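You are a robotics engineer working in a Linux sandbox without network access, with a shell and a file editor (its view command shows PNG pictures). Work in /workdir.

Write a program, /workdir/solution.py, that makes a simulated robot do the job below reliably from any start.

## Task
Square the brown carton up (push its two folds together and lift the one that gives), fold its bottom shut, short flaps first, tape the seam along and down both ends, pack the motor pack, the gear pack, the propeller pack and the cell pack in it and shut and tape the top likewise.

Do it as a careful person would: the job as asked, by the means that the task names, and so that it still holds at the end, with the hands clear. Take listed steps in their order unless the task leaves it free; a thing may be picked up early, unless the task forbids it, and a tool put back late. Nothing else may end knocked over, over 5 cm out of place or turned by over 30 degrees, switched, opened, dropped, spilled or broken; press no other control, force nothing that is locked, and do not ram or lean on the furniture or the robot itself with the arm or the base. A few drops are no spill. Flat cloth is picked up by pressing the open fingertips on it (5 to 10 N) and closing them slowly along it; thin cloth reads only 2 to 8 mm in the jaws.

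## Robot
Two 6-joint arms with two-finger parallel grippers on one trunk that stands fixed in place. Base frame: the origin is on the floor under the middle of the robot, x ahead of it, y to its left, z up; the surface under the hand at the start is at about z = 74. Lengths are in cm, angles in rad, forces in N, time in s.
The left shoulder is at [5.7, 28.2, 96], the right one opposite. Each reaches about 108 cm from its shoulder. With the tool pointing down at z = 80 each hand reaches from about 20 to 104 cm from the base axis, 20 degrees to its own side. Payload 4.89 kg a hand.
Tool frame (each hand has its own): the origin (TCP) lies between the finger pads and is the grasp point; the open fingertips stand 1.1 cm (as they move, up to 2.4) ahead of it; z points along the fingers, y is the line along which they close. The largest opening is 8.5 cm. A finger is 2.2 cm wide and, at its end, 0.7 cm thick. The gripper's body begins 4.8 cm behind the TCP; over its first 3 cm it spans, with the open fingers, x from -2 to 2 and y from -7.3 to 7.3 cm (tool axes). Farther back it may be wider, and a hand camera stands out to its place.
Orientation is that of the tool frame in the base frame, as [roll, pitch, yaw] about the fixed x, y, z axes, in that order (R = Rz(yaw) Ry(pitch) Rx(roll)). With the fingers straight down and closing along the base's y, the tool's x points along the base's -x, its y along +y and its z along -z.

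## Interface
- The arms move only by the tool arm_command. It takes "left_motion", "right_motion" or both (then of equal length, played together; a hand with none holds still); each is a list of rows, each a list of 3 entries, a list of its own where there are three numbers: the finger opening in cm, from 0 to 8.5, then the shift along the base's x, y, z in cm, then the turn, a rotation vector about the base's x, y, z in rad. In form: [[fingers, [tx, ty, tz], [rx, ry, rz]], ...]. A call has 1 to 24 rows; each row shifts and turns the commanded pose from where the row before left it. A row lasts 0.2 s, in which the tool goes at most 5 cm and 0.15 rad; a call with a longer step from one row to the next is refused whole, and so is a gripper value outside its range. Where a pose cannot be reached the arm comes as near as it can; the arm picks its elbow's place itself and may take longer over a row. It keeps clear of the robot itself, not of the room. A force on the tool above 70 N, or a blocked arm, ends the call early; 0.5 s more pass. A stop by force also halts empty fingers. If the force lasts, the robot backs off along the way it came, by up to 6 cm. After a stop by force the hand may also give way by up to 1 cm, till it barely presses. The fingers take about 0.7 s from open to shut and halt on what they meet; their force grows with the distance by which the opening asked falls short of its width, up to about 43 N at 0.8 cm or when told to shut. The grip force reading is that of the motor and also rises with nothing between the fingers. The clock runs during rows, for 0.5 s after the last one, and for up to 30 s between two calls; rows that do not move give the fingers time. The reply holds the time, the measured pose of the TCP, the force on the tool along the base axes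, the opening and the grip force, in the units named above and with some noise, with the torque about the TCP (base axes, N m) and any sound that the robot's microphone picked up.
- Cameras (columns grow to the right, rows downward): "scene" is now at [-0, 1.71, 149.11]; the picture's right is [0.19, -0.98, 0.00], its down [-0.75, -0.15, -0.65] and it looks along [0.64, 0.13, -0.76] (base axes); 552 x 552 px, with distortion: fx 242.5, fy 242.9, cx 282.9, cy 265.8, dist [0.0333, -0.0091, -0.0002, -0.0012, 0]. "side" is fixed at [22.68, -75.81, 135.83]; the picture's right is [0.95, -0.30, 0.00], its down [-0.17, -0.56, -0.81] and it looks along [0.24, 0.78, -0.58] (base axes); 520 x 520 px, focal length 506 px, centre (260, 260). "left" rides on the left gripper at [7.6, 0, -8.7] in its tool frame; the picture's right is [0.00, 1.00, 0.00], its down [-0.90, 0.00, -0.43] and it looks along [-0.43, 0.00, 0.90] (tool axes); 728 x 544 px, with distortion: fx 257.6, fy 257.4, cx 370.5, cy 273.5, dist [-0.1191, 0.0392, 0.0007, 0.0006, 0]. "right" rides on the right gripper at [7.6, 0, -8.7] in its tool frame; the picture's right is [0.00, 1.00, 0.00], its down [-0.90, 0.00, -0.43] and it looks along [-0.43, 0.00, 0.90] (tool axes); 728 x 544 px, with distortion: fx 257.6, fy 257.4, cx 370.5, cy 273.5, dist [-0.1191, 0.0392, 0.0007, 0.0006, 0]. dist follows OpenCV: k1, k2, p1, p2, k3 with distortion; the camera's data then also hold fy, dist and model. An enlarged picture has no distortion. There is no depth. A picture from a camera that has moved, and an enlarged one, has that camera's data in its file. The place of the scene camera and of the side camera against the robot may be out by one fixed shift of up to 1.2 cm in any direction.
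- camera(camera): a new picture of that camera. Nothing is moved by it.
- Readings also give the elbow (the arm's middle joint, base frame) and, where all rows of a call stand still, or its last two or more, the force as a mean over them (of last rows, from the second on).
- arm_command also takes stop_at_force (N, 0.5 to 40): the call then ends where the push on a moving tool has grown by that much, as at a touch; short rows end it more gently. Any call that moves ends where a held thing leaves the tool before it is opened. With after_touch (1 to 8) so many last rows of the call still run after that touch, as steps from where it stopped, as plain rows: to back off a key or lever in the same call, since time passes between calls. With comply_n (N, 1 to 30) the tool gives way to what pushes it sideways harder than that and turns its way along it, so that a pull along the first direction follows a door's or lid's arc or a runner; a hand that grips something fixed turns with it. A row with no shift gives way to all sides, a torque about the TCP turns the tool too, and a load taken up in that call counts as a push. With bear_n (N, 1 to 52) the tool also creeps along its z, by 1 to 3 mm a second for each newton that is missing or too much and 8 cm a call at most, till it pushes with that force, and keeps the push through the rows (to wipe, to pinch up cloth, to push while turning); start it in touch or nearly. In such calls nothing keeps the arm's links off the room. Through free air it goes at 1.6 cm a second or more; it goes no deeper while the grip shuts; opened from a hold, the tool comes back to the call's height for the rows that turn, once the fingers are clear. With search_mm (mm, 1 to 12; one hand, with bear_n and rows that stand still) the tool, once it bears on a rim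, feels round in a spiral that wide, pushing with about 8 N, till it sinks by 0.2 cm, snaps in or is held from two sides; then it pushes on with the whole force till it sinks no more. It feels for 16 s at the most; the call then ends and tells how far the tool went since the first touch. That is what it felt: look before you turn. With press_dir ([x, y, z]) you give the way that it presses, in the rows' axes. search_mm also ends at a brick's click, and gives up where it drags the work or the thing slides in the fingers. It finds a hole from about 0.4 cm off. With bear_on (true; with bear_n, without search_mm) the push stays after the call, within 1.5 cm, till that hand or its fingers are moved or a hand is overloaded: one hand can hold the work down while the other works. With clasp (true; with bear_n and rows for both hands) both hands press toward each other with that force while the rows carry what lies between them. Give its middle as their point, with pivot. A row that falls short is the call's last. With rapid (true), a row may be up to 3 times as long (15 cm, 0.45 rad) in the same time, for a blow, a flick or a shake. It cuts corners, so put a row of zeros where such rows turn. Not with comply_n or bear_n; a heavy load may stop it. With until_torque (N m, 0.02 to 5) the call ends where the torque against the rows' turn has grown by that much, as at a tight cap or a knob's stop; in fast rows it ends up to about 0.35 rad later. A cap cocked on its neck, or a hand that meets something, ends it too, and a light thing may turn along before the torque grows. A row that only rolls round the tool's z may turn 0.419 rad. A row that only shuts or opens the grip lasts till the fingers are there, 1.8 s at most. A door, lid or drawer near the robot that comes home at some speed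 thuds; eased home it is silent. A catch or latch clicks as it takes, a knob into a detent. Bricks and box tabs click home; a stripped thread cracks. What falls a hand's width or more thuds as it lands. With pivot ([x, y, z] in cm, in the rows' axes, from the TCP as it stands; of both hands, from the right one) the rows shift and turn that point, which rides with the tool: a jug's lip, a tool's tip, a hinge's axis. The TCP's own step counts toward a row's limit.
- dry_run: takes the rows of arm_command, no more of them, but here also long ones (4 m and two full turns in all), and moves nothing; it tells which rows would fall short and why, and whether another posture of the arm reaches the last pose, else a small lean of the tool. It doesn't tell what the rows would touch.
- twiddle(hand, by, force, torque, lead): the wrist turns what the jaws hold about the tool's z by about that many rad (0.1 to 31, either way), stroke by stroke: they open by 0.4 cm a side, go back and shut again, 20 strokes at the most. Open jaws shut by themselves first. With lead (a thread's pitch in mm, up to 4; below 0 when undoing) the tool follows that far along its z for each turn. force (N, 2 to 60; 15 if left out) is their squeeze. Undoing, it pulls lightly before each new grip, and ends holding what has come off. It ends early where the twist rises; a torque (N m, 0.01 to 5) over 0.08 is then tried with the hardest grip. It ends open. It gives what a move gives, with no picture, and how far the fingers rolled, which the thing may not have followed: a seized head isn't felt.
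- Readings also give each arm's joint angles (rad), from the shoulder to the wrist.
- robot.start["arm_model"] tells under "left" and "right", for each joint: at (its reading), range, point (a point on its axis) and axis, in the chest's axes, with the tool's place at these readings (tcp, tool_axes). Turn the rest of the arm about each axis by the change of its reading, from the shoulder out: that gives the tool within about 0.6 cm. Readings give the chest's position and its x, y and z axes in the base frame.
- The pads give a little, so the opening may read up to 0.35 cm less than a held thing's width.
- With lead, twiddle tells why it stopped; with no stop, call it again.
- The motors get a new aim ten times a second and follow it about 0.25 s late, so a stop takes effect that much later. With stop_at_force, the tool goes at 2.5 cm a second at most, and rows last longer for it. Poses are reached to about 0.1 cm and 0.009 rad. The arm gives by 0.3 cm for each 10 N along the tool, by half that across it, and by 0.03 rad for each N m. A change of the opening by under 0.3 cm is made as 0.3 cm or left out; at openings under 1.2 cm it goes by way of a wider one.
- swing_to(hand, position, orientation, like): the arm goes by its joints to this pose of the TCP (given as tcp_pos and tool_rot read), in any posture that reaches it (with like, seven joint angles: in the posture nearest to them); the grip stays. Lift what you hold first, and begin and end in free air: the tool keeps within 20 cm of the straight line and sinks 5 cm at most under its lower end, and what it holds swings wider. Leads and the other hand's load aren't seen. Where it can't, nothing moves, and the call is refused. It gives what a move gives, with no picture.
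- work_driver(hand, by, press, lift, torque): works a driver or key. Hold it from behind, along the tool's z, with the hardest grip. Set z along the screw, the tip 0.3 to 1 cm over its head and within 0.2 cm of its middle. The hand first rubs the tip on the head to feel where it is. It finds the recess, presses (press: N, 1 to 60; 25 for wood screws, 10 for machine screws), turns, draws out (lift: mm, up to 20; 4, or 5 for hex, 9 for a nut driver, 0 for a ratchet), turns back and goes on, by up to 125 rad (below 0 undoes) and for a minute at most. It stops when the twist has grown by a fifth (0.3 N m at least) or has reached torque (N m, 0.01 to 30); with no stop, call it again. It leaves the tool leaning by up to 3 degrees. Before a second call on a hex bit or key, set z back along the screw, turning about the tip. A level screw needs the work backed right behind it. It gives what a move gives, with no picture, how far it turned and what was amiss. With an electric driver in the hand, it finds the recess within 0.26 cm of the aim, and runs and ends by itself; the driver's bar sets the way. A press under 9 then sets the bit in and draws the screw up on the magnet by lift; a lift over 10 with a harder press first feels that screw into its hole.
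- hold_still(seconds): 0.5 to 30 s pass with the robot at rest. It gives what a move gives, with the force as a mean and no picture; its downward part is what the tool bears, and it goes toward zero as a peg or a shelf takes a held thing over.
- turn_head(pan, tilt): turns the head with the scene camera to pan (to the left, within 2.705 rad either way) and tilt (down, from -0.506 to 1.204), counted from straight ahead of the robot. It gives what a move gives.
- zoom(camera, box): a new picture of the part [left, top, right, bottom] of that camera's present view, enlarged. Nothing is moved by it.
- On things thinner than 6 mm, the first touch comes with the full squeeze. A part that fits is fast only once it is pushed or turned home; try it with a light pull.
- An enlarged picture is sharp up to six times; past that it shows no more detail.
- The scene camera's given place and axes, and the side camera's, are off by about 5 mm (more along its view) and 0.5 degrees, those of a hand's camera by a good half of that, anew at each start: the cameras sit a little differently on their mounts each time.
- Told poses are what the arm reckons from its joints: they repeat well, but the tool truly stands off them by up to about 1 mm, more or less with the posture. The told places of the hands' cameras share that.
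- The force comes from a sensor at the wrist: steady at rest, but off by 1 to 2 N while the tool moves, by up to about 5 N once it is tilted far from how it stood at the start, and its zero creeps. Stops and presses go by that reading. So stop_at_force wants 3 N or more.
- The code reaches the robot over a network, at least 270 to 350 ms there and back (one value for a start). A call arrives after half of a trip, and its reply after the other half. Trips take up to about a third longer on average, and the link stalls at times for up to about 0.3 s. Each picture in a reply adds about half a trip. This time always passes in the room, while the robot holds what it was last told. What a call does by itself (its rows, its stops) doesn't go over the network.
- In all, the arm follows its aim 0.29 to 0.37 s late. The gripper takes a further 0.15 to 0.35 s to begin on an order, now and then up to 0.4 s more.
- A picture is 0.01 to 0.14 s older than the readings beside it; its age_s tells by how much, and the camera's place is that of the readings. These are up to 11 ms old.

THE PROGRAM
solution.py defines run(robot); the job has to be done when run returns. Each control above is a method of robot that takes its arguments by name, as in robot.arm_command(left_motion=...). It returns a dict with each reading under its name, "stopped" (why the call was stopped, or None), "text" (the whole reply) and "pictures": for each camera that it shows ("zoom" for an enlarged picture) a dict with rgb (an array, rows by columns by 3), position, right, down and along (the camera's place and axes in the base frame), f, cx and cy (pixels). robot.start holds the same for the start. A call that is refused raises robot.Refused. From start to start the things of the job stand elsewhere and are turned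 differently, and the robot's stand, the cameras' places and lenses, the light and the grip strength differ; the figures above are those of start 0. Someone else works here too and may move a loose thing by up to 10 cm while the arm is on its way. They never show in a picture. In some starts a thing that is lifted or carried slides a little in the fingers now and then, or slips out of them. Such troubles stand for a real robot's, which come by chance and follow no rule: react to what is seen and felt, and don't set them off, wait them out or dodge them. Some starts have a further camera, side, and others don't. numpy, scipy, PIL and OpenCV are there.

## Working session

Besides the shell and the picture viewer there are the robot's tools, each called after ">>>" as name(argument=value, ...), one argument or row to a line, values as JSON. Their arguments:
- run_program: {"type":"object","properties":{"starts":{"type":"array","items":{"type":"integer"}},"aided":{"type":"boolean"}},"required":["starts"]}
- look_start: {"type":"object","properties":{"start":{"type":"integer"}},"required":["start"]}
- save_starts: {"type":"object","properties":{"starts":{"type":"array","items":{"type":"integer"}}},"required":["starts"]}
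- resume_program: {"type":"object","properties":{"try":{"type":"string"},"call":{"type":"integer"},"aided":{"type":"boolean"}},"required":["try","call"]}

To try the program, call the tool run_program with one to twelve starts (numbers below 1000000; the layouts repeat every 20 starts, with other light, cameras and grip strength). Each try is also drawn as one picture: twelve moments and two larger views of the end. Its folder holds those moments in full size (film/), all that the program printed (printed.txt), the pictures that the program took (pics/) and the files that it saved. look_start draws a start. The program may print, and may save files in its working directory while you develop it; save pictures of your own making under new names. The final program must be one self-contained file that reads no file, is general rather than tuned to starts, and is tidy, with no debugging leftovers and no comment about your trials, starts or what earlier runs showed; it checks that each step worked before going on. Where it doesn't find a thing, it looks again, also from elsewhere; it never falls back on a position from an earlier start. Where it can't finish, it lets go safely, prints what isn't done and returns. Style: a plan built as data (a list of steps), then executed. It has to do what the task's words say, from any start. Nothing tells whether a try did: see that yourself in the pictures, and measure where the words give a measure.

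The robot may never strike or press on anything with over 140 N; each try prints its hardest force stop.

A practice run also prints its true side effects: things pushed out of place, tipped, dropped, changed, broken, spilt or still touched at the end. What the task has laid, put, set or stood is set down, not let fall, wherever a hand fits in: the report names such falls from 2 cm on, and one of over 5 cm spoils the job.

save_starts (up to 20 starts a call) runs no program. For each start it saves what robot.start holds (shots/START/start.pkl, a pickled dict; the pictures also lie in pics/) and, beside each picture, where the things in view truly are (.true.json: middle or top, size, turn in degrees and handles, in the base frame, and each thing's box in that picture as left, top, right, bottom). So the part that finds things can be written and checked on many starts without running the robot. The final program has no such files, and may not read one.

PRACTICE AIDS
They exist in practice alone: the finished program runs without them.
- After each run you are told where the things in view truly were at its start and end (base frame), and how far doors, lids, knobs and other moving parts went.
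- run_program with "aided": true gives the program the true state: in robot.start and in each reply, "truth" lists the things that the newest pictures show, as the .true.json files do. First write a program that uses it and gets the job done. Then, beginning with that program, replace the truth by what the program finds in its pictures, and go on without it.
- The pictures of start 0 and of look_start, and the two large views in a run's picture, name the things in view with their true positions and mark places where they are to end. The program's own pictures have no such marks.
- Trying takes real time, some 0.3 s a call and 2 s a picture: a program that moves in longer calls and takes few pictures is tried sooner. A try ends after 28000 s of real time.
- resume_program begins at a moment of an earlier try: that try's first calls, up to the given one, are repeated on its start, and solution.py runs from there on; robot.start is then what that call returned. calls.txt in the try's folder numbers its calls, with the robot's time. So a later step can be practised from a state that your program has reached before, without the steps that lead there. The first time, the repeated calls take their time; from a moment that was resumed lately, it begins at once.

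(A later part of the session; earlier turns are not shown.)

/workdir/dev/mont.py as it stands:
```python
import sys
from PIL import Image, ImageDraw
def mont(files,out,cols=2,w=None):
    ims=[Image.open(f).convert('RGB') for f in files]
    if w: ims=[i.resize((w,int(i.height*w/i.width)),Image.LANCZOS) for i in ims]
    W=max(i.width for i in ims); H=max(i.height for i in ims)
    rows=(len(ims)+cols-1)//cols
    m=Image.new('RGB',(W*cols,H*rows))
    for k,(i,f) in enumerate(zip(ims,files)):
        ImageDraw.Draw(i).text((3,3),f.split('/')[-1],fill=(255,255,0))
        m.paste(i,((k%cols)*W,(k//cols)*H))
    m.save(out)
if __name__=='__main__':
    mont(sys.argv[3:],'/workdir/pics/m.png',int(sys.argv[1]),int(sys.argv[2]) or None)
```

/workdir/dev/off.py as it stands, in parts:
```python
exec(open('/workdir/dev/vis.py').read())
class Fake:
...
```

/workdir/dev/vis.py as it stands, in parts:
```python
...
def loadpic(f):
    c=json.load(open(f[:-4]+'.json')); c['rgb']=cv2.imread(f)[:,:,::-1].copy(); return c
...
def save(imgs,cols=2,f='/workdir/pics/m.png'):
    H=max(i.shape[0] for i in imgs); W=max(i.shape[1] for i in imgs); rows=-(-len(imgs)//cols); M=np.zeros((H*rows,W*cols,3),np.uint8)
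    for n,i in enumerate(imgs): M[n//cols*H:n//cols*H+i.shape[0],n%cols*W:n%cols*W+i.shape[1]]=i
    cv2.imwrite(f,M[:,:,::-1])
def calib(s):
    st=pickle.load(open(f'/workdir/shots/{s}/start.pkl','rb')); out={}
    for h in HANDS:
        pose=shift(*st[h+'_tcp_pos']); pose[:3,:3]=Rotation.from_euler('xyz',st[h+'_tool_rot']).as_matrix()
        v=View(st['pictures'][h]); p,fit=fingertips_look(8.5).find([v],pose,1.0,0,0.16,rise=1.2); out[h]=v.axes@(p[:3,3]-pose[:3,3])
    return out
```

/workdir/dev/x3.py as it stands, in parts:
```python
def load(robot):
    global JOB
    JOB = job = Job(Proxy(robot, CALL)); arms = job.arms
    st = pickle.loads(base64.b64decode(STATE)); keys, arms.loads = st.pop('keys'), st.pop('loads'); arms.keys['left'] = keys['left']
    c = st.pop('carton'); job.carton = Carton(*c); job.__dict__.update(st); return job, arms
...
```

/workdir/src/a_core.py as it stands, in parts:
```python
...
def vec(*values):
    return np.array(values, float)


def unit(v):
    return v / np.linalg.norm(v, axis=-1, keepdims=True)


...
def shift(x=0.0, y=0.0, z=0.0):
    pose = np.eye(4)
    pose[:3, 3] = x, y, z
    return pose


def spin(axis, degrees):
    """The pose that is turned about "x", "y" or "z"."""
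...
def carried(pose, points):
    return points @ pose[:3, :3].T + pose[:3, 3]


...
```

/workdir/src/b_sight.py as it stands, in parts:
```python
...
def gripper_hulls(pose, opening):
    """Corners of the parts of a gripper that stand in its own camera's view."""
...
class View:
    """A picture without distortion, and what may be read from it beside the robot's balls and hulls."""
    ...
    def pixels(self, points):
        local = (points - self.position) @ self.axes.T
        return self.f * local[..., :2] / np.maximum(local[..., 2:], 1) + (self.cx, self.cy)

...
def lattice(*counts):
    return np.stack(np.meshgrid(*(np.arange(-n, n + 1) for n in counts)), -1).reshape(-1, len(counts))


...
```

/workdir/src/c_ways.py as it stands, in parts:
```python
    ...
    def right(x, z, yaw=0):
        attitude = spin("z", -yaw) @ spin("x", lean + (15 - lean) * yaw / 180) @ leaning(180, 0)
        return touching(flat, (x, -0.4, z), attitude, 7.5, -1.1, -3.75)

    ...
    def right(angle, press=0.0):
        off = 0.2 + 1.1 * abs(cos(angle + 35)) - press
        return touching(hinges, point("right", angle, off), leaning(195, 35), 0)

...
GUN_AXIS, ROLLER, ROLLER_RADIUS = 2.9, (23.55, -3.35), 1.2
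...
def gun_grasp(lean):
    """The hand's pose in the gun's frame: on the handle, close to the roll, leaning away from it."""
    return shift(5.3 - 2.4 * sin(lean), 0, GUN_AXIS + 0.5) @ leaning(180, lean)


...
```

>>> run_program(
  starts=[1,3,5,8,10,25],
  aided=true,
)

```text
start 1: the program ran to its end; ended at 284 s after 93 calls; force stops 0; side effects: none; picture: runs/046_start1/film.png
truly, at the start (base frame, cm): brown carton middle [46.0, 1.7, 74.2], turned -75.0 degrees; motor pack middle [46.2, 23.9, 75.9], turned 111.0 degrees; brown carton inside top [42.2, 0.7, 81.8], turned -75.0 degrees; gear pack middle [54.6, 27.1, 75.7], turned 111.0 degrees; propeller pack middle [41.9, 35.1, 75.6], turned 111.0 degrees; cell pack middle [50.3, 38.3, 76.0], turned 111.0 degrees; brown carton back top flap middle [57.9, -10.7, 75.1], turned to 0.0 degrees (shut 90.0, open 0.0); brown carton back wall middle [49.8, -12.8, 75.1], turned to 178.0 degrees (shut 90.0, open 0.0); carton leaflet middle [82.0, -6.5, 87.3], turned -73.0 degrees; brown carton back bottom flap middle [41.7, -14.9, 75.1], turned to 0.0 degrees (shut 90.0, open 0.0); brown carton front top flap middle [54.1, 3.8, 74.2], turned to 0.0 degrees (shut 90.0, open 0.0); brown carton left top flap middle [53.0, 6.6, 74.8], turned to 0.0 degrees (shut 90.0, open 0.0); brown carton left wall middle [45.3, 4.6, 74.8], turned to 2.0 degrees (shut 90.0, open 0.0); brown carton front bottom flap middle [37.9, -0.4, 74.2], turned to 0.0 degrees (shut 90.0, open 0.0); brown carton left bottom flap middle [37.5, 2.6, 74.8], turned to 0.0 degrees (shut 90.0, open 0.0); packing tray middle [48.3, 31.1, 74.7], turned 21.0 degrees
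truly, at the end (base frame, cm): brown carton middle [46.0, 1.7, 74.2], turned -75.0 degrees; motor pack middle [46.2, 23.9, 75.9], turned 111.0 degrees; brown carton inside top [42.2, 0.7, 81.8], turned -75.0 degrees; gear pack middle [54.6, 27.1, 75.7], turned 111.0 degrees; propeller pack middle [41.9, 35.1, 75.6], turned 111.0 degrees; cell pack middle [50.3, 38.3, 76.0], turned 111.0 degrees; blue tape gun middle [54.3, -47.9, 76.9], turned 14.0 degrees; brown carton right bottom flap middle [42.8, -17.7, 74.4], turned to -0.0 degrees (shut 90.0, open 0.0); brown carton right wall middle [50.6, -15.7, 74.4], turned to 2.0 degrees (shut 90.0, open 0.0); brown carton back bottom flap middle [41.7, -14.9, 75.1], turned to 0.0 degrees (shut 90.0, open 0.0); brown carton back wall middle [49.8, -12.8, 75.1], turned to 178.0 degrees (shut 90.0, open 0.0); brown carton right top flap middle [58.3, -13.7, 74.4], turned to -0.0 degrees (shut 90.0, open 0.0); brown carton back top flap middle [57.9, -10.7, 75.1], turned to 0.0 degrees (shut 90.0, open 0.0)
truly, parts that move: brown carton back top flap turns from 90 (shut) to 0 (open) degrees: 0 at the start, 0 to 0 on the way, 0 at the end; brown carton back wall turns from 90 (shut) to 0 (open) degrees: 178 at the start, 178 to 178 on the way, 178 at the end; brown carton back bottom flap turns from 90 (shut) to 0 (open) degrees: 0 at the start, 0 to 0 on the way, 0 at the end; brown carton front top flap turns from 90 (shut) to 0 (open) degrees: 0 at the start, 0 to 0 on the way, 0 at the end; brown carton left top flap turns from 90 (shut) to 0 (open) degrees: 0 at the start, 0 to 0 on the way, 0 at the end; brown carton left wall turns from 90 (shut) to 0 (open) degrees: 2 at the start, 2 to 2 on the way, 2 at the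 end; brown carton front bottom flap turns from 90 (shut) to 0 (open) degrees: 0 at the start, 0 to 0 on the way, 0 at the end; brown carton left bottom flap turns from 90 (shut) to 0 (open) degrees: 0 at the start, 0 to 0 on the way, 0 at the end
  calibrate [ 0.   -0.08 -0.04] 0.69
  calibrate [-0.04  0.08 -0.32] 0.73
  search run [ 51. -19.  57.] room 0.5 at 42
  8 see_gun  [44.0 -52.6 16.1] fit 0.32 err [0.4 0.3 -1.1]
  10 see_gun  [44.0 -52.4 15.6] fit 0.38 err [0.3 0.1 -0.6]
cycle  13:[0.2 0.0 0.0]0 lift 15:[0.2 -0.0 0.0]0 up 18:[0.2 0.0 -0.1]90 tape 23:[1.1 0.0 -0.1]92 tape 28:[1.0 -0.0 -0.0]92 back 31:[1.2 -0.0 -0.5]5
  37 see_gun  [45.0 -52.8 17.9] fit 0.35 err [0.3 0.8 -2.9]
  39 see_gun  [44.9 -52.2 15.6] fit 0.37 err [0.2 0.2 -0.6]
cycle  42:[0.2 0.0 0.0]0 lift 44:[0.3 -0.0 0.1]0 up 47:[0.2 -0.0 0.0]90 tape 52:[0.7 0.0 -0.1]92 tape 57:[0.7 0.0 -0.1]91 back 60:[0.7 0.0 -0.1]2
  66 see_gun  [45.5 -52.7 17.5] fit 0.33 err [0.2 0.7 -2.5]
  68 see_gun  [45.3 -52.0 14.8] fit 0.36 err [0.2 0.1 0.2]
cycle  71:[0.2 -0.0 0.0]0 lift 73:[0.2 -0.0 0.1]0 up 76:[0.2 0.1 0.0]90 tape 81:[0.2 -0.0 0.1]90 tape 86:[0.2 0.0 0.0]90 back 89:[0.2 -0.0 -0.0]1

start 3: the program ran to its end; ended at 279 s after 93 calls; force stops 0; side effects: none; picture: runs/046_start3/film.png
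truly, at the start (base frame, cm): brown carton middle [50.4, -13.5, 74.2], turned -82.0 degrees; motor pack middle [58.8, 16.2, 75.9], turned -164.0 degrees; brown carton inside top [46.5, -14.1, 81.8], turned -82.0 degrees; gear pack middle [56.3, 24.9, 75.7], turned -164.0 degrees; propeller pack middle [47.3, 12.9, 75.6], turned -164.0 degrees; cell pack middle [44.8, 21.6, 76.0], turned -164.0 degrees; brown carton back top flap middle [60.9, -27.1, 75.1], turned to 0.0 degrees (shut 90.0, open 0.0); brown carton right top flap middle [61.0, -30.2, 74.4], turned to -0.0 degrees (shut 90.0, open 0.0); brown carton back wall middle [52.6, -28.4, 75.1], turned to 178.0 degrees (shut 90.0, open 0.0); brown carton right wall middle [53.1, -31.4, 74.4], turned to 2.0 degrees (shut 90.0, open 0.0); brown carton front top flap middle [58.7, -12.3, 74.2], turned to 0.0 degrees (shut 90.0, open 0.0); brown carton left top flap middle [57.9, -9.4, 74.8], turned to 0.0 degrees (shut 90.0, open 0.0); brown carton back bottom flap middle [44.4, -29.6, 75.1], turned to 0.0 degrees (shut 90.0, open 0.0); brown carton left wall middle [50.0, -10.5, 74.8], turned to 2.0 degrees (shut 90.0, open 0.0); brown carton right bottom flap middle [45.2, -32.5, 74.4], turned to -0.0 degrees (shut 90.0, open 0.0); brown carton front bottom flap middle [42.2, -14.8, 74.2], turned to 0.0 degrees (shut 90.0, open 0.0)
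truly, at the end (base frame, cm): brown carton middle [50.4, -13.5, 74.2], turned -82.0 degrees; motor pack middle [58.8, 16.2, 75.9], turned -164.0 degrees; brown carton inside top [46.5, -14.1, 81.8], turned -82.0 degrees; gear pack middle [56.3, 24.9, 75.7], turned -164.0 degrees; propeller pack middle [47.3, 12.9, 75.6], turned -164.0 degrees; cell pack middle [44.8, 21.6, 76.0], turned -164.0 degrees; blue tape gun middle [55.9, -52.6, 76.9], turned 14.0 degrees; brown carton right bottom flap middle [45.2, -32.5, 74.4], turned to -0.0 degrees (shut 90.0, open 0.0); brown carton right wall middle [53.1, -31.4, 74.4], turned to 2.0 degrees (shut 90.0, open 0.0); brown carton back bottom flap middle [44.4, -29.6, 75.1], turned to 0.0 degrees (shut 90.0, open 0.0); brown carton back wall middle [52.6, -28.4, 75.1], turned to 178.0 degrees (shut 90.0, open 0.0); brown carton right top flap middle [61.0, -30.2, 74.4], turned to -0.0 degrees (shut 90.0, open 0.0); brown carton back top flap middle [60.9, -27.1, 75.1], turned to 0.0 degrees (shut 90.0, open 0.0); brown carton front bottom flap middle [42.2, -14.8, 74.2], turned to 0.0 degrees (shut 90.0, open 0.0)
truly, parts that move: brown carton back top flap turns from 90 (shut) to 0 (open) degrees: 0 at the start, 0 to 0 on the way, 0 at the end; brown carton right top flap turns from 90 (shut) to 0 (open) degrees: -0 at the start, -0 to -0 on the way, -0 at the end; brown carton back wall turns from 90 (shut) to 0 (open) degrees: 178 at the start, 178 to 178 on the way, 178 at the end; brown carton right wall turns from 90 (shut) to 0 (open) degrees: 2 at the start, 2 to 2 on the way, 2 at the end; brown carton front top flap turns from 90 (shut) to 0 (open) degrees: 0 at the start, 0 to 0 on the way, 0 at the end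; brown carton left top flap turns from 90 (shut) to 0 (open) degrees: 0 at the start, 0 to 0 on the way, 0 at the end; brown carton back bottom flap turns from 90 (shut) to 0 (open) degrees: 0 at the start, 0 to 0 on the way, 0 at the end; brown carton left wall turns from 90 (shut) to 0 (open) degrees: 2 at the start, 2 to 2 on the way, 2 at the end
  calibrate [-0.16  0.    0.32] 0.71
  calibrate [-0.24 -0.16  0.28] 0.69
  search run [ 52. -20.  54.] room 0.5 at 42
  8 see_gun  [45.7 -57.4 17.0] fit 0.29 err [0.1 0.6 -2.0]
  10 see_gun  [45.7 -56.9 14.7] fit 0.32 err [-0.1 0.0 0.3]
cycle  13:[-0.1 0.0 0.1]0 lift 15:[-0.1 0.0 0.2]0 up 18:[-0.0 -0.0 0.1]90 tape 23:[-0.0 0.0 0.1]90 tape 28:[0.3 -0.0 0.1]92 back 31:[0.4 -0.0 0.0]2
  37 see_gun  [46.5 -58.1 20.2] fit 0.32 err [-0.0 1.4 -6.2]
  39 see_gun  [46.1 -56.8 14.5] fit 0.31 err [-0.1 0.1 -0.5]
cycle  42:[-0.2 -0.0 0.0]0 lift 44:[-0.2 -0.0 0.1]0 up 47:[-0.2 -0.0 0.1]90 tape 52:[-0.1 -0.1 0.1]90 tape 57:[0.2 -0.1 0.1]91 back 60:[0.6 -0.0 -0.9]11
  66 see_gun  [46.6 -57.3 16.6] fit 0.35 err [0.1 0.6 -2.6]
  68 see_gun  [46.6 -56.6 14.0] fit 0.31 err [-0.0 -0.0 0.0]
cycle  71:[-0.0 0.0 0.1]0 lift 73:[-0.0 -0.0 0.3]0 up 76:[-0.0 0.0 0.2]89 tape 81:[-0.1 -0.0 0.2]90 tape 86:[0.5 0.0 0.0]92 back 89:[0.6 -0.0 0.0]1

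start 5: the program ran to its end; ended at 255 s after 86 calls; force stops 0; side effects: none; picture: runs/046_start5/film.png
truly, at the start (base frame, cm): brown carton middle [46.5, -19.2, 74.2], turned -87.0 degrees; motor pack middle [47.3, 16.5, 75.9], turned -15.0 degrees; brown carton inside top [42.5, -19.3, 81.8], turned -87.0 degrees; gear pack middle [45.0, 7.8, 75.7], turned -15.0 degrees; propeller pack middle [58.9, 13.4, 75.6], turned -15.0 degrees; cell pack middle [56.7, 4.7, 76.0], turned -15.0 degrees; packing tray middle [52.0, 10.6, 74.7], turned -105.0 degrees; brown carton back top flap middle [55.5, -33.8, 75.1], turned to 0.0 degrees (shut 90.0, open 0.0); carton leaflet middle [82.3, -18.4, 87.3], turned -82.0 degrees; brown carton right top flap middle [55.3, -36.8, 74.4], turned to -0.0 degrees (shut 90.0, open 0.0); brown carton back wall middle [47.2, -34.1, 75.1], turned to 178.0 degrees (shut 90.0, open 0.0); brown carton right wall middle [47.3, -37.2, 74.4], turned to 2.0 degrees (shut 90.0, open 0.0); brown carton front top flap middle [54.9, -18.8, 74.2], turned to 0.0 degrees (shut 90.0, open 0.0); brown carton left top flap middle [54.3, -15.8, 74.8], turned to 0.0 degrees (shut 90.0, open 0.0); blue tape gun middle [52.9, -63.1, 76.9], turned -25.0 degrees; brown carton back bottom flap middle [38.8, -34.5, 75.1], turned to 0.0 degrees (shut 90.0, open 0.0)
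truly, at the end (base frame, cm): brown carton middle [46.5, -19.2, 74.2], turned -87.0 degrees; motor pack middle [47.3, 16.5, 75.9], turned -15.0 degrees; brown carton inside top [42.5, -19.3, 81.8], turned -87.0 degrees; gear pack middle [45.0, 7.8, 75.7], turned -15.0 degrees; propeller pack middle [58.9, 13.4, 75.6], turned -15.0 degrees; cell pack middle [56.7, 4.7, 76.0], turned -15.0 degrees; blue tape gun middle [83.1, -45.4, 81.5], turned -81.0 degrees; brown carton right top flap middle [55.3, -36.8, 74.4], turned to -0.0 degrees (shut 90.0, open 0.0); brown carton back top flap middle [55.5, -33.8, 75.1], turned to 0.0 degrees (shut 90.0, open 0.0); brown carton right wall middle [47.3, -37.2, 74.4], turned to 2.0 degrees (shut 90.0, open 0.0); brown carton back wall middle [47.2, -34.1, 75.1], turned to 178.0 degrees (shut 90.0, open 0.0); brown carton right bottom flap middle [39.3, -37.5, 74.4], turned to -0.0 degrees (shut 90.0, open 0.0); brown carton back bottom flap middle [38.8, -34.5, 75.1], turned to 0.0 degrees (shut 90.0, open 0.0)
truly, parts that move: brown carton back top flap turns from 90 (shut) to 0 (open) degrees: 0 at the start, 0 to 0 on the way, 0 at the end; brown carton right top flap turns from 90 (shut) to 0 (open) degrees: -0 at the start, -0 to -0 on the way, -0 at the end; brown carton back wall turns from 90 (shut) to 0 (open) degrees: 178 at the start, 178 to 178 on the way, 178 at the end; brown carton right wall turns from 90 (shut) to 0 (open) degrees: 2 at the start, 2 to 2 on the way, 2 at the end; brown carton front top flap turns from 90 (shut) to 0 (open) degrees: 0 at the start, 0 to 0 on the way, 0 at the end; brown carton left top flap turns from 90 (shut) to 0 (open) degrees: 0 at the start, 0 to 0 on the way, 0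 at the end; brown carton back bottom flap turns from 90 (shut) to 0 (open) degrees: 0 at the start, 0 to 0 on the way, 0 at the end; brown carton right bottom flap turns from 90 (shut) to 0 (open) degrees: -0 at the start, -0 to -0 on the way, -0 at the end
  calibrate [ 0.28 -0.04  0.16] 0.67
  calibrate [-0.08 -0.12 -0.04] 0.62
  search run [ 51. -22.  54.] room 0.5 at 42
  8 see_gun  [43.1 -61.7 -19.8] fit 0.55 err [0.1 1.2 -5.2]
cycle  11:[0.1 -0.0 0.0]0 lift 13:[0.1 0.0 0.1]0 up 17:[0.2 -0.0 0.1]90 tape 22:[1.3 -0.0 -0.0]93 tape 27:[1.2 -0.1 -0.1]93 back 30:[1.3 -0.0 -0.3]4
  36 see_gun  [43.9 -62.2 -19.8] fit 0.54 err [0.3 0.1 -0.2]
cycle  39:[0.4 -0.0 -0.0]0 lift 41:[0.3 0.0 0.0]0 up 45:[0.4 -0.1 0.1]90 tape 50:[0.5 0.0 0.1]91 tape 55:[0.4 -0.0 0.1]90 back 58:[0.4 0.0 -0.1]1
  64 see_gun  [43.8 -63.5 -14.5] fit 0.54 err [0.2 1.3 -5.5]
  66 see_gun  [43.9 -63.5 -15.1] fit 0.51 err [0.1 1.2 -4.9]
cycle  69:[0.1 -0.1 0.0]0 lift 71:[0.0 -0.0 0.0]0 up 74:[0.1 0.0 0.1]90 tape 79:[0.1 -0.0 0.1]91 tape 84:[0.4 0.0 0.0]91 FAILED what the hand held has slipped out

start 8: the program ran to its end; ended at 118 s after 42 calls; force stops 0; side effects: none; picture: runs/046_start8/film.png
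truly, at the start (base frame, cm): brown carton middle [49.0, -13.7, 74.2], turned -91.0 degrees; motor pack middle [55.6, 19.9, 75.9], turned -20.0 degrees; brown carton inside top [45.0, -13.6, 81.8], turned -91.0 degrees; gear pack middle [52.6, 11.4, 75.7], turned -20.0 degrees; propeller pack middle [67.0, 15.8, 75.6], turned -20.0 degrees; cell pack middle [63.9, 7.4, 76.0], turned -20.0 degrees; brown carton back top flap middle [57.2, -28.8, 75.1], turned to 0.0 degrees (shut 90.0, open 0.0); brown carton right top flap middle [56.7, -31.8, 74.4], turned to -0.0 degrees (shut 90.0, open 0.0); packing tray middle [59.8, 13.6, 74.7], turned -110.0 degrees; brown carton back wall middle [48.8, -28.7, 75.1], turned to 178.0 degrees (shut 90.0, open 0.0); brown carton front top flap middle [57.4, -13.8, 74.2], turned to 0.0 degrees (shut 90.0, open 0.0); carton leaflet middle [84.1, -23.7, 87.3], turned -96.0 degrees; brown carton left top flap middle [57.0, -10.8, 74.8], turned to 0.0 degrees (shut 90.0, open 0.0); brown carton right wall middle [48.7, -31.7, 74.4], turned to 2.0 degrees (shut 90.0, open 0.0); brown carton left wall middle [49.0, -10.7, 74.8], turned to 2.0 degrees (shut 90.0, open 0.0); brown carton back bottom flap middle [40.4, -28.6, 75.1], turned to 0.0 degrees (shut 90.0, open 0.0)
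truly, at the end (base frame, cm): brown carton middle [49.0, -13.7, 74.2], turned -91.0 degrees; motor pack middle [55.6, 19.9, 75.9], turned -20.0 degrees; brown carton inside top [45.0, -13.6, 81.8], turned -91.0 degrees; gear pack middle [52.6, 11.4, 75.7], turned -20.0 degrees; propeller pack middle [67.0, 15.8, 75.6], turned -20.0 degrees; cell pack middle [63.9, 7.4, 76.0], turned -20.0 degrees; blue tape gun middle [67.9, -65.7, 76.9], turned 43.0 degrees; brown carton right top flap middle [56.7, -31.8, 74.4], turned to -0.0 degrees (shut 90.0, open 0.0); brown carton back top flap middle [57.2, -28.8, 75.1], turned to 0.0 degrees (shut 90.0, open 0.0); carton leaflet middle [84.1, -23.7, 87.3], turned -96.0 degrees; brown carton right wall middle [48.7, -31.7, 74.4], turned to 2.0 degrees (shut 90.0, open 0.0)
truly, parts that move: brown carton back top flap turns from 90 (shut) to 0 (open) degrees: 0 at the start, 0 to 0 on the way, 0 at the end; brown carton right top flap turns from 90 (shut) to 0 (open) degrees: -0 at the start, -0 to -0 on the way, -0 at the end; brown carton back wall turns from 90 (shut) to 0 (open) degrees: 178 at the start, 178 to 178 on the way, 178 at the end; brown carton front top flap turns from 90 (shut) to 0 (open) degrees: 0 at the start, 0 to 0 on the way, 0 at the end; brown carton left top flap turns from 90 (shut) to 0 (open) degrees: 0 at the start, 0 to 0 on the way, 0 at the end; brown carton right wall turns from 90 (shut) to 0 (open) degrees: 2 at the start, 2 to 2 on the way, 2 at the end; brown carton left wall turns from 90 (shut) to 0 (open) degrees: 2 at the start, 2 to 2 on the way, 2 at the end; brown carton back bottom flap turns from 90 (shut) to 0 (open) degrees: 0 at the start, 0 to 0 on the way, 0 at the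 end
  calibrate [-0.12 -0.2   0.24] 0.79
  calibrate [-0.28  0.44  0.72] 0.64
  search run [ 51. -22.  54.] room 0.5 at 24
  8 see_gun  [52.4 -56.9 -19.3] fit 0.52 err [0.3 0.0 0.3]
cycle  11:[0.4 0.0 -0.1]0 lift 13:[0.3 0.0 -0.1]0 up 17:[0.3 0.1 -0.1]90 tape 22:[0.9 -0.0 -0.1]92 tape 27:[0.9 -0.0 -0.2]91 back 30:[1.0 0.1 -0.1]2
  36 see_gun  [53.0 -57.1 -19.9] fit 0.54 err [0.3 0.1 -0.1]
cycle  39:[0.3 0.1 -0.0]0 lift 41:[0.2 0.1 0.1]1 FAILED what the hand held has slipped out

start 10: the program ran to its end; ended at 258 s after 87 calls; force stops 0; side effects: none; picture: runs/046_start10/film.png
truly, at the start (base frame, cm): brown carton middle [52.4, -9.2, 74.2], turned -82.0 degrees; motor pack middle [52.7, 19.3, 75.9], turned 49.0 degrees; brown carton inside top [48.5, -9.7, 81.8], turned -82.0 degrees; gear pack middle [59.5, 13.4, 75.7], turned 49.0 degrees; propeller pack middle [60.6, 28.4, 75.6], turned 49.0 degrees; cell pack middle [67.4, 22.5, 76.0], turned 49.0 degrees; packing tray middle [60.0, 20.9, 74.7], turned -41.0 degrees; brown carton back wall middle [54.4, -24.1, 75.1], turned to 178.0 degrees (shut 90.0, open 0.0); brown carton back top flap middle [62.7, -22.9, 75.1], turned to 0.0 degrees (shut 90.0, open 0.0); brown carton back bottom flap middle [46.1, -25.2, 75.1], turned to 0.0 degrees (shut 90.0, open 0.0); brown carton front top flap middle [60.7, -8.1, 74.2], turned to 0.0 degrees (shut 90.0, open 0.0); brown carton left wall middle [52.0, -6.2, 74.8], turned to 2.0 degrees (shut 90.0, open 0.0); brown carton left top flap middle [59.9, -5.1, 74.8], turned to 0.0 degrees (shut 90.0, open 0.0); brown carton front bottom flap middle [44.1, -10.4, 74.2], turned to 0.0 degrees (shut 90.0, open 0.0); brown carton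 left bottom flap middle [44.1, -7.3, 74.8], turned to 0.0 degrees (shut 90.0, open 0.0)
truly, at the end (base frame, cm): brown carton middle [52.4, -9.2, 74.2], turned -82.0 degrees; motor pack middle [52.7, 19.3, 75.9], turned 49.0 degrees; brown carton inside top [48.5, -9.7, 81.8], turned -82.0 degrees; gear pack middle [59.5, 13.4, 75.7], turned 49.0 degrees; propeller pack middle [60.6, 28.4, 75.6], turned 49.0 degrees; cell pack middle [67.4, 22.5, 76.0], turned 49.0 degrees; blue tape gun middle [73.7, -56.1, 76.9], turned 1.0 degrees; brown carton right top flap middle [62.8, -25.9, 74.4], turned to -0.0 degrees (shut 90.0, open 0.0); brown carton back top flap middle [62.7, -22.9, 75.1], turned to 0.0 degrees (shut 90.0, open 0.0); brown carton back wall middle [54.4, -24.1, 75.1], turned to 178.0 degrees (shut 90.0, open 0.0); brown carton back bottom flap middle [46.1, -25.2, 75.1], turned to 0.0 degrees (shut 90.0, open 0.0)
truly, parts that move: brown carton back wall turns from 90 (shut) to 0 (open) degrees: 178 at the start, 178 to 178 on the way, 178 at the end; brown carton back top flap turns from 90 (shut) to 0 (open) degrees: 0 at the start, 0 to 0 on the way, 0 at the end; brown carton back bottom flap turns from 90 (shut) to 0 (open) degrees: 0 at the start, 0 to 0 on the way, 0 at the end; brown carton front top flap turns from 90 (shut) to 0 (open) degrees: 0 at the start, 0 to 0 on the way, 0 at the end; brown carton left wall turns from 90 (shut) to 0 (open) degrees: 2 at the start, 2 to 2 on the way, 2 at the end; brown carton left top flap turns from 90 (shut) to 0 (open) degrees: 0 at the start, 0 to 0 on the way, 0 at the end; brown carton front bottom flap turns from 90 (shut) to 0 (open) degrees: 0 at the start, 0 to 0 on the way, 0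 at the end; brown carton left bottom flap turns from 90 (shut) to 0 (open) degrees: 0 at the start, 0 to 0 on the way, 0 at the end
  calibrate [-0.36  0.48 -0.36] 0.73
  calibrate [0.12 0.08 0.16] 0.78
  search run [ 54. -22.  51.] room 0.5 at 24
  8 see_gun  [63.0 -58.3 3.3] fit 0.50 err [0.2 0.0 -0.3]
cycle  11:[0.2 0.1 -0.0]0 lift 13:[0.2 0.1 -0.0]0 up 16:[0.4 0.0 -0.6]97 tape 21:[0.3 0.0 -0.7]98 tape 26:[0.4 -0.0 -0.7]98 back 29:[0.4 0.0 -0.7]8
  35 see_gun  [63.0 -58.2 2.4] fit 0.50 err [0.3 -0.1 0.6]
cycle  38:[0.3 0.1 0.1]0 lift 40:[0.3 0.1 0.3]0 up 43:[0.4 0.0 -0.0]90 tape 48:[0.4 -0.0 0.0]91 tape 53:[0.3 0.0 0.0]91 back 56:[0.5 0.1 -0.4]7
  62 see_gun  [63.1 -58.1 1.6] fit 0.50 err [0.3 -0.1 0.4]
cycle  65:[0.2 0.1 0.0]0 lift 67:[0.2 0.1 0.1]0 up 70:[0.2 0.1 0.0]90 tape 75:[0.2 0.0 0.0]91 tape 80:[1.4 -0.0 -0.1]93 back 83:[1.3 0.1 -0.1]3

start 25: the program ran to its end; ended at 262 s after 88 calls; force stops 0; side effects: none; picture: runs/046_start25/film.png
truly, at the start (base frame, cm): brown carton middle [46.5, -19.2, 74.2], turned -87.0 degrees; motor pack middle [47.3, 16.5, 75.9], turned -15.0 degrees; brown carton inside top [42.5, -19.3, 81.8], turned -87.0 degrees; gear pack middle [45.0, 7.8, 75.7], turned -15.0 degrees; propeller pack middle [58.9, 13.4, 75.6], turned -15.0 degrees; cell pack middle [56.7, 4.7, 76.0], turned -15.0 degrees; brown carton back top flap middle [55.5, -33.8, 75.1], turned to 0.0 degrees (shut 90.0, open 0.0); brown carton back wall middle [47.2, -34.1, 75.1], turned to 178.0 degrees (shut 90.0, open 0.0); packing tray middle [52.0, 10.6, 74.7], turned -105.0 degrees; brown carton right top flap middle [55.3, -36.8, 74.4], turned to -0.0 degrees (shut 90.0, open 0.0); brown carton right wall middle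 [47.3, -37.2, 74.4], turned to 2.0 degrees (shut 90.0, open 0.0); brown carton back bottom flap middle [38.8, -34.5, 75.1], turned to 0.0 degrees (shut 90.0, open 0.0); brown carton front top flap middle [54.9, -18.8, 74.2], turned to 0.0 degrees (shut 90.0, open 0.0); brown carton right bottom flap middle [39.3, -37.5, 74.4], turned to -0.0 degrees (shut 90.0, open 0.0); brown carton left top flap middle [54.3, -15.8, 74.8], turned to 0.0 degrees (shut 90.0, open 0.0); brown carton left wall middle [46.4, -16.2, 74.8], turned to 2.0 degrees (shut 90.0, open 0.0)
truly, at the end (base frame, cm): brown carton middle [46.5, -19.2, 74.2], turned -87.0 degrees; motor pack middle [47.3, 16.5, 75.9], turned -15.0 degrees; brown carton inside top [42.5, -19.3, 81.8], turned -87.0 degrees; gear pack middle [45.0, 7.8, 75.7], turned -15.0 degrees; propeller pack middle [58.9, 13.4, 75.6], turned -15.0 degrees; cell pack middle [56.7, 4.7, 76.0], turned -15.0 degrees; blue tape gun middle [52.8, -63.8, 76.9], turned -16.0 degrees; brown carton right wall middle [47.3, -37.2, 74.4], turned to 2.0 degrees (shut 90.0, open 0.0); brown carton right bottom flap middle [39.3, -37.5, 74.4], turned to -0.0 degrees (shut 90.0, open 0.0); brown carton right top flap middle [55.3, -36.8, 74.4], turned to -0.0 degrees (shut 90.0, open 0.0); brown carton back wall middle [47.2, -34.1, 75.1], turned to 178.0 degrees (shut 90.0, open 0.0); brown carton back bottom flap middle [38.8, -34.5, 75.1], turned to 0.0 degrees (shut 90.0, open 0.0); brown carton back top flap middle [55.5, -33.8, 75.1], turned to 0.0 degrees (shut 90.0, open 0.0)
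truly, parts that move: brown carton back top flap turns from 90 (shut) to 0 (open) degrees: 0 at the start, 0 to 0 on the way, 0 at the end; brown carton back wall turns from 90 (shut) to 0 (open) degrees: 178 at the start, 178 to 178 on the way, 178 at the end; brown carton right top flap turns from 90 (shut) to 0 (open) degrees: -0 at the start, -0 to -0 on the way, -0 at the end; brown carton right wall turns from 90 (shut) to 0 (open) degrees: 2 at the start, 2 to 2 on the way, 2 at the end; brown carton back bottom flap turns from 90 (shut) to 0 (open) degrees: 0 at the start, 0 to 0 on the way, 0 at the end; brown carton front top flap turns from 90 (shut) to 0 (open) degrees: 0 at the start, 0 to 0 on the way, 0 at the end; brown carton right bottom flap turns from 90 (shut) to 0 (open) degrees: -0 at the start, -0 to -0 on the way, -0 at the end; brown carton left top flap turns from 90 (shut) to 0 (open) degrees: 0 at the start, 0 to 0 on the way, 0 at the end
  calibrate [ 0.16 -0.   -0.12] 0.73
  calibrate [0.08 0.04 0.08] 0.74
  search run [ 51. -22.  54.] room 0.5 at 42
  8 see_gun  [43.1 -61.7 -19.9] fit 0.48 err [0.2 1.2 -5.1]
cycle  11:[0.3 -0.0 0.0]0 lift 13:[0.3 0.0 -0.1]0 up 17:[0.2 0.0 -0.1]91 tape 22:[0.3 0.0 -0.1]91 tape 27:[0.2 0.0 -0.0]91 back 30:[0.3 0.1 -0.0]1
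  36 see_gun  [43.0 -62.8 -15.5] fit 0.45 err [0.1 1.0 -4.5]
cycle  39:[0.1 -0.0 -0.0]0 lift 41:[0.2 0.1 0.0]0 up 44:[0.1 0.0 0.0]90 tape 49:[0.2 -0.0 -0.1]91 tape 54:[0.1 -0.0 -0.1]91 back 57:[0.3 0.1 -0.6]7
  63 see_gun  [42.9 -62.8 -15.5] fit 0.43 err [0.4 0.2 -0.5]
cycle  66:[0.4 -0.0 -0.0]0 lift 68:[0.4 -0.0 0.1]0 up 71:[0.4 0.0 -0.1]90 tape 76:[0.3 -0.1 -0.1]91 tape 81:[0.4 0.0 0.1]91 back 84:[0.5 0.0 -0.4]4
```

```bash
cd /workdir; tail -4 runs/046_start5/calls.txt | cut -c1-330; tail -3 runs/046_start8/calls.txt | cut -c1-330; ls runs/046_start5/film | tail -5; python3 dev/mont.py 2 700 $(ls runs/046_start5/film/* | tail -2) $(ls runs/046_start8/film/* | tail -2)
```

```text
83 244.6 s arm_command
84 244.9 s camera
85 251.1 s arm_command
86 254.8 s arm_command
40 113.9 s arm_command
41 114.2 s camera
42 117.8 s arm_command
07_135s.png
08_169s.png
09_199s.png
10_225s.png
11_255s.png
```

View /workdir/pics/m.png

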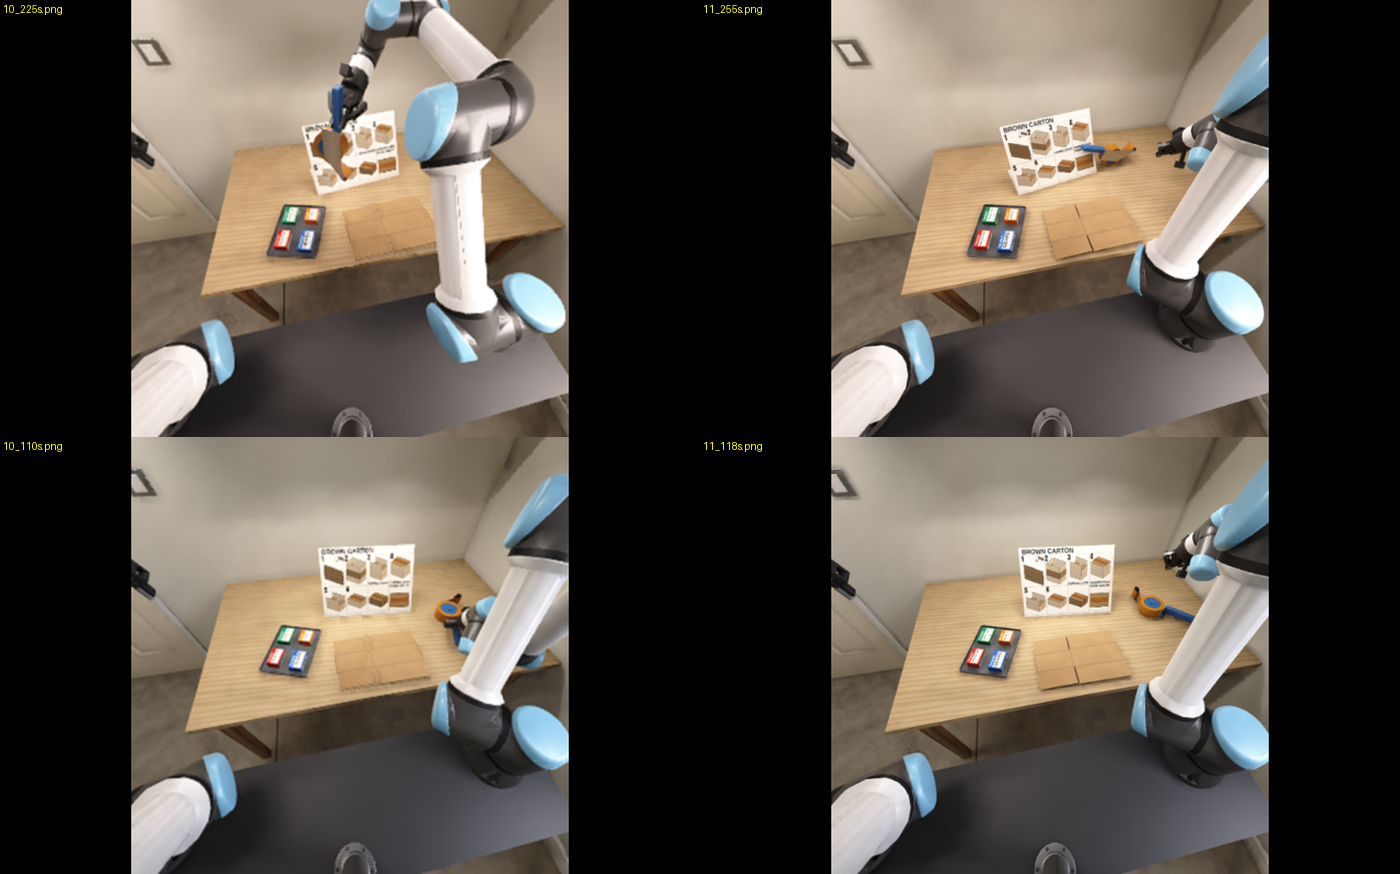

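```bash
cd /workdir && ls runs/046_start1/pics/*right.png | tr '\n' ' ' | sed 's#runs/046_start1/pics/##g'; echo; python3 - <<'E'
import json,glob
for f in sorted(glob.glob('/workdir/runs/046_start1/pics/*right.json'))[:8]:
    c=json.load(open(f)); print(f[-14:], c['position'], c.get('age_s'), [k for k in c][:0])
print(c)
E
cat runs/046_start1/calls.txt | grep camera | tr '\n' ' '
```

```text
000_right.png 007_right.png 010_right.png 013_right.png 017_right.png 019_right.png 024_right.png 032_right.png 040_right.png 044_right.png 052_right.png 055_right.png 059_right.png 061_right.png 065_right.png 072_right.png 079_right.png 083_right.png 090_right.png 092_right.png 096_right.png 098_right.png 102_right.png 109_right.png 115_right.png 119_right.png 
000_right.json [50.74, -11.39, 108.88] 0.116 []
007_right.json [30.43, -48.03, 126.43] 0.113 []
010_right.json [45.75, -51.5, 96.74] 0.101 []
013_right.json [43.66, -52.67, 116.1] 0.1 []
017_right.json [37.23, -54.25, 80.8] 0.129 []
019_right.json [37.27, -54.24, 84.85] 0.113 []
024_right.json [62.6, -7.6, 125.63] 0.127 []
032_right.json [62.87, -7.57, 125.52] 0.101 []
{'position': [62.87, -7.57, 125.52], 'right': [0.5551, 0.8301, 0.0519], 'down': [0.7127, -0.4426, -0.5443], 'along': [-0.429, 0.3392, -0.8373], 'f': 257.6, 'cx': 370.5, 'cy': 273.5, 'fy': 257.4, 'dist': [-0.1191, 0.0392, 0.0007, 0.0006, 0], 'model': 'radial', 'age_s': 0.101}
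4 8.8 s camera 5 9.3 s camera 6 10.0 s camera 8 23.1 s camera 10 28.6 s camera 13 35.0 s camera 15 37.0 s camera 18 48.8 s camera 23 69.0 s camera 28 89.2 s camera 31 100.7 s camera 37 109.9 s camera 39 115.4 s camera 42 121.9 s camera 44 123.9 s camera 47 135.7 s camera 52 156.0 s camera 57 176.2 s camera 60 187.8 s camera 66 197.1 s camera 68 202.8 s camera 71 209.5 s camera 73 211.8 s camera 76 223.9 s camera 81 244.5 s camera 86 264.7 s camera 89 276.7 s camera 
```

```bash
cd /workdir && python3 dev/mont.py 3 520 runs/046_start1/pics/{017,024,032,044}_right.png runs/046_start10/pics/$(ls runs/046_start10/pics | grep right.png | sed -n '4p') runs/046_start10/pics/$(ls runs/046_start10/pics | grep right.png | sed -n '6p')
```

```text
(no output)
```

View /workdir/pics/m.png

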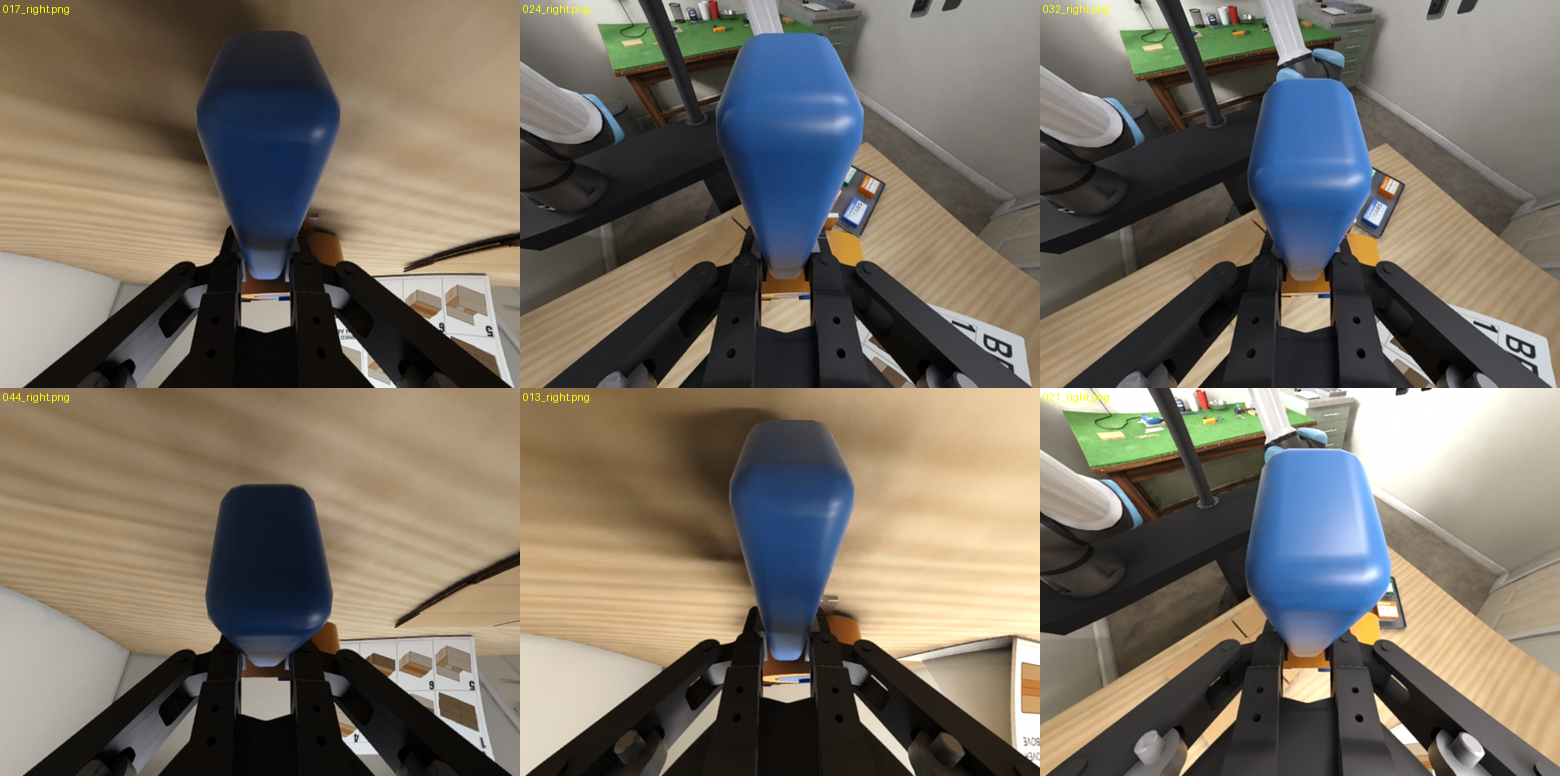

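```bash
cd /workdir && cat > dev/h1.py <<'E'
exec(open('/workdir/dev/vis.py').read())
import re
from scipy.optimize import minimize
def handle_points(r,x0=-5.9,x1=7.1,w=1.1,h=1.5):
    d=unit(np.array([p for p in lattice(2,2,2) if np.abs(p).max()==2],float))
    return np.sign(d+1e-9)*(vec((x1-x0)/2,w,h)-r)+r*d+((x0+x1)/2,0,GUN_AXIS)
def seat(view,tool,grasp,P):
    blue=(view.colours[-1]-0.5)*view.open
    def pose(p): return tool@np.linalg.inv(grasp)@shift(p[0],p[3]/5,GUN_AXIS+p[1])@spin('y',8*p[2])@shift(z=-GUN_AXIS)
    def miss(p):
        m=np.zeros(blue.shape,np.float32); cv2.fillConvexPoly(m,cv2.convexHull((16*view.pixels(carried(pose(p),P))).astype(np.int32)),1,shift=4)
        return -float(np.vdot(m,blue))/max(1,m.sum())**0.0
    p=np.zeros(4)
    for size in (0.6,0.3,0.1):
        r=minimize(miss,p,method='Nelder-Mead',options=dict(initial_simplex=np.vstack([p,p+size*np.eye(4)]),xatol=0.005,fatol=3,maxfev=250)); p=r.x
    g=np.linalg.inv(tool@np.linalg.inv(grasp))@pose(p)
    return carried(g,vec(9.45,1.7,2.9))-(9.45,1.7,2.9),8*p[2],-r.fun,pose(p)
def data(s):
    st=pickle.load(open(f'/workdir/shots/{s%20}/start.pkl','rb')); h='right'
    pose=shift(*st[h+'_tcp_pos']); pose[:3,:3]=Rotation.from_euler('xyz',st[h+'_tool_rot']).as_matrix()
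    def cam(c):
        T=shift(*c['position']); T[:3,:3]=Rotation.from_matrix(np.array([c['right'],c['down'],c['along']]).T).as_matrix(); return T
    d=f'/workdir/runs/046_start{s}'; mount=np.linalg.inv(pose)@cam(json.load(open(d+'/pics/000_right.json')))
    txt=open(d+'/printed.txt').read(); cal=np.array(re.findall(r'calibrate \[(.*?)\]',txt)[1].split(),float)
    calls=[int(l.split()[0]) for l in open(d+'/calls.txt') if l.strip().endswith('camera')][3:]; pics=sorted(glob.glob(d+'/pics/*_right.png'))[2:]
    for n,c,t in re.findall(r' (\d+):\[(.*?)\](\d+)',txt):
        p=loadpic(pics[calls.index(int(n))]); tool=cam(p)@np.linalg.inv(mount)
        v=View(p,(),gripper_hulls(tool,2.2)); v.position-=tool[:3,:3]@cal
        yield n,v,tool,np.array(c.split(),float),int(t)-90*(int(t)>45)
if __name__=='__main__':
    for s in (1,3,5,8,10):
        D=list(data(s))
        for r in (0.35,0.5,0.65):
            P=handle_points(r); E=[]; t0=time.time()
            for n,v,tool,c,t in D:
                e,a,sc,_=seat(v,tool,gun_grasp(32),P); E.append([e[0]-c[0],e[2]-c[2],a-t,sc])
            E=np.array(E); print(s,r,len(E),'mean',E.mean(0),'sd',E.std(0)[:3],'max',np.abs(E-E.mean(0)).max(0)[:3],f'{(time.time()-t0)/len(E):.2f}s')
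E
OMP_NUM_THREADS=1 python3 dev/h1.py
```

```text
1 0.35 18 mean [    0.13     2.04   -10.38 14508.96] sd [ 2.05  4.07 19.75] max [ 8.27  7.12 46.35] 0.15s
1 0.5 18 mean [   -0.31     1.61    -6.46 14562.43] sd [ 0.63  4.01 16.26] max [ 2.22  6.51 26.74] 0.16s
1 0.65 18 mean [   -0.28     0.79    -2.45 14458.99] sd [ 0.62  3.92 15.92] max [ 1.68  7.27 29.95] 0.20s
3 0.35 18 mean [    0.05    -0.57     1.38 13059.46] sd [ 0.25  2.78 11.38] max [ 0.54  5.99 24.87] 0.13s
3 0.5 18 mean [   -0.09    -0.51     1.77 13090.71] sd [ 0.26  2.89 11.86] max [ 0.55  6.19 25.94] 0.10s
3 0.65 18 mean [   -0.17    -0.22     1.23 13115.92] sd [ 0.27  2.65 10.93] max [ 0.83  5.8  23.8 ] 0.10s
5 0.35 17 mean [    0.01    -1.33     5.2  15982.37] sd [0.19 1.18 4.62] max [0.29 2.4  9.3 ] 0.19s
5 0.5 17 mean [   -0.11    -1.21     5.3  16040.2 ] sd [0.2  1.26 4.95] max [ 0.35  2.74 10.91] 0.19s
5 0.65 17 mean [   -0.25    -1.26     6.11 16099.17] sd [0.21 1.15 4.5 ] max [0.4  2.56 9.99] 0.11s
8 0.35 8 mean [   0.19   -0.77    2.54 9998.93] sd [0.24 1.15 4.92] max [0.33 1.67 7.  ] 0.09s
8 0.5 8 mean [    0.04    -0.74     3.13 10010.79] sd [0.26 1.16 4.93] max [0.36 1.74 7.32] 0.11s
8 0.65 8 mean [   -0.12    -0.66     3.48 10022.65] sd [0.26 1.1  4.71] max [0.36 1.61 7.  ] 0.09s
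10 0.35 18 mean [   -0.14     0.04    -0.86 13311.64] sd [ 0.12  3.21 13.15] max [ 0.21  4.78 20.3 ] 0.13s
10 0.5 18 mean [   -0.25    -0.01    -0.05 13324.18] sd [ 0.26  3.18 13.05] max [ 0.88  5.13 21.7 ] 0.15s
10 0.65 18 mean [   -0.32    -0.23     1.47 13334.63] sd [ 0.36  3.   12.23] max [ 1.04  5.45 22.29] 0.16s
```

```bash
cd /workdir && cat > dev/h2.py <<'E'
__name__='x'; exec(open('/workdir/dev/h1.py').read())
out=[]; P=handle_points(0.45)
for s,ks in ((1,(0,3,5)),(10,(0,2,16))):
    D=list(data(s))
    for k in ks:
        n,v,tool,c,t=D[k]; e,a,sc,pose=seat(v,tool,gun_grasp(32),P)
        img=(v.rgb*255*(0.5+0.5*v.open[...,None])).astype(np.uint8); img[...,1]=np.maximum(img[...,1],(v.colours[-1]*150).astype(np.uint8))
        tp=tool@np.linalg.inv(gun_grasp(32))@shift(*(c+(9.45,1.7,2.9)))@spin('y',t)@shift(-9.45,-1.7,-2.9)
        for q,col in((pose,(255,0,0)),(tp,(255,255,0))): cv2.polylines(img,[cv2.convexHull((16*v.pixels(carried(q,P))).astype(np.int32))],True,col,1,cv2.LINE_AA,4)
        out.append(img[:480,160:580]); print(s,n,e,a,c,t)
save(out,3)
E
python3 dev/h2.py
```

```text
1 13 [-0.35  0.03  5.58] -22.6580150206532 [0.2 0.  0. ] 0
1 23 [ 0.8   0.05 -2.22] 10.705112379425316 [ 1.1  0.  -0.1] 2
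1 31 [ 3.21 -0.67 -3.46] 13.357766086881018 [ 1.2 -0.  -0.5] 5
10 11 [-0.07  0.06  4.54] -18.774443056234666 [ 0.2  0.1 -0. ] 0
10 16 [-0.05  0.12 -2.79] 16.294796285965205 [ 0.4  0.  -0.6] 7
10 80 [ 1.    0.11 -2.85] 13.357410226618288 [ 1.4 -0.  -0.1] 3
```

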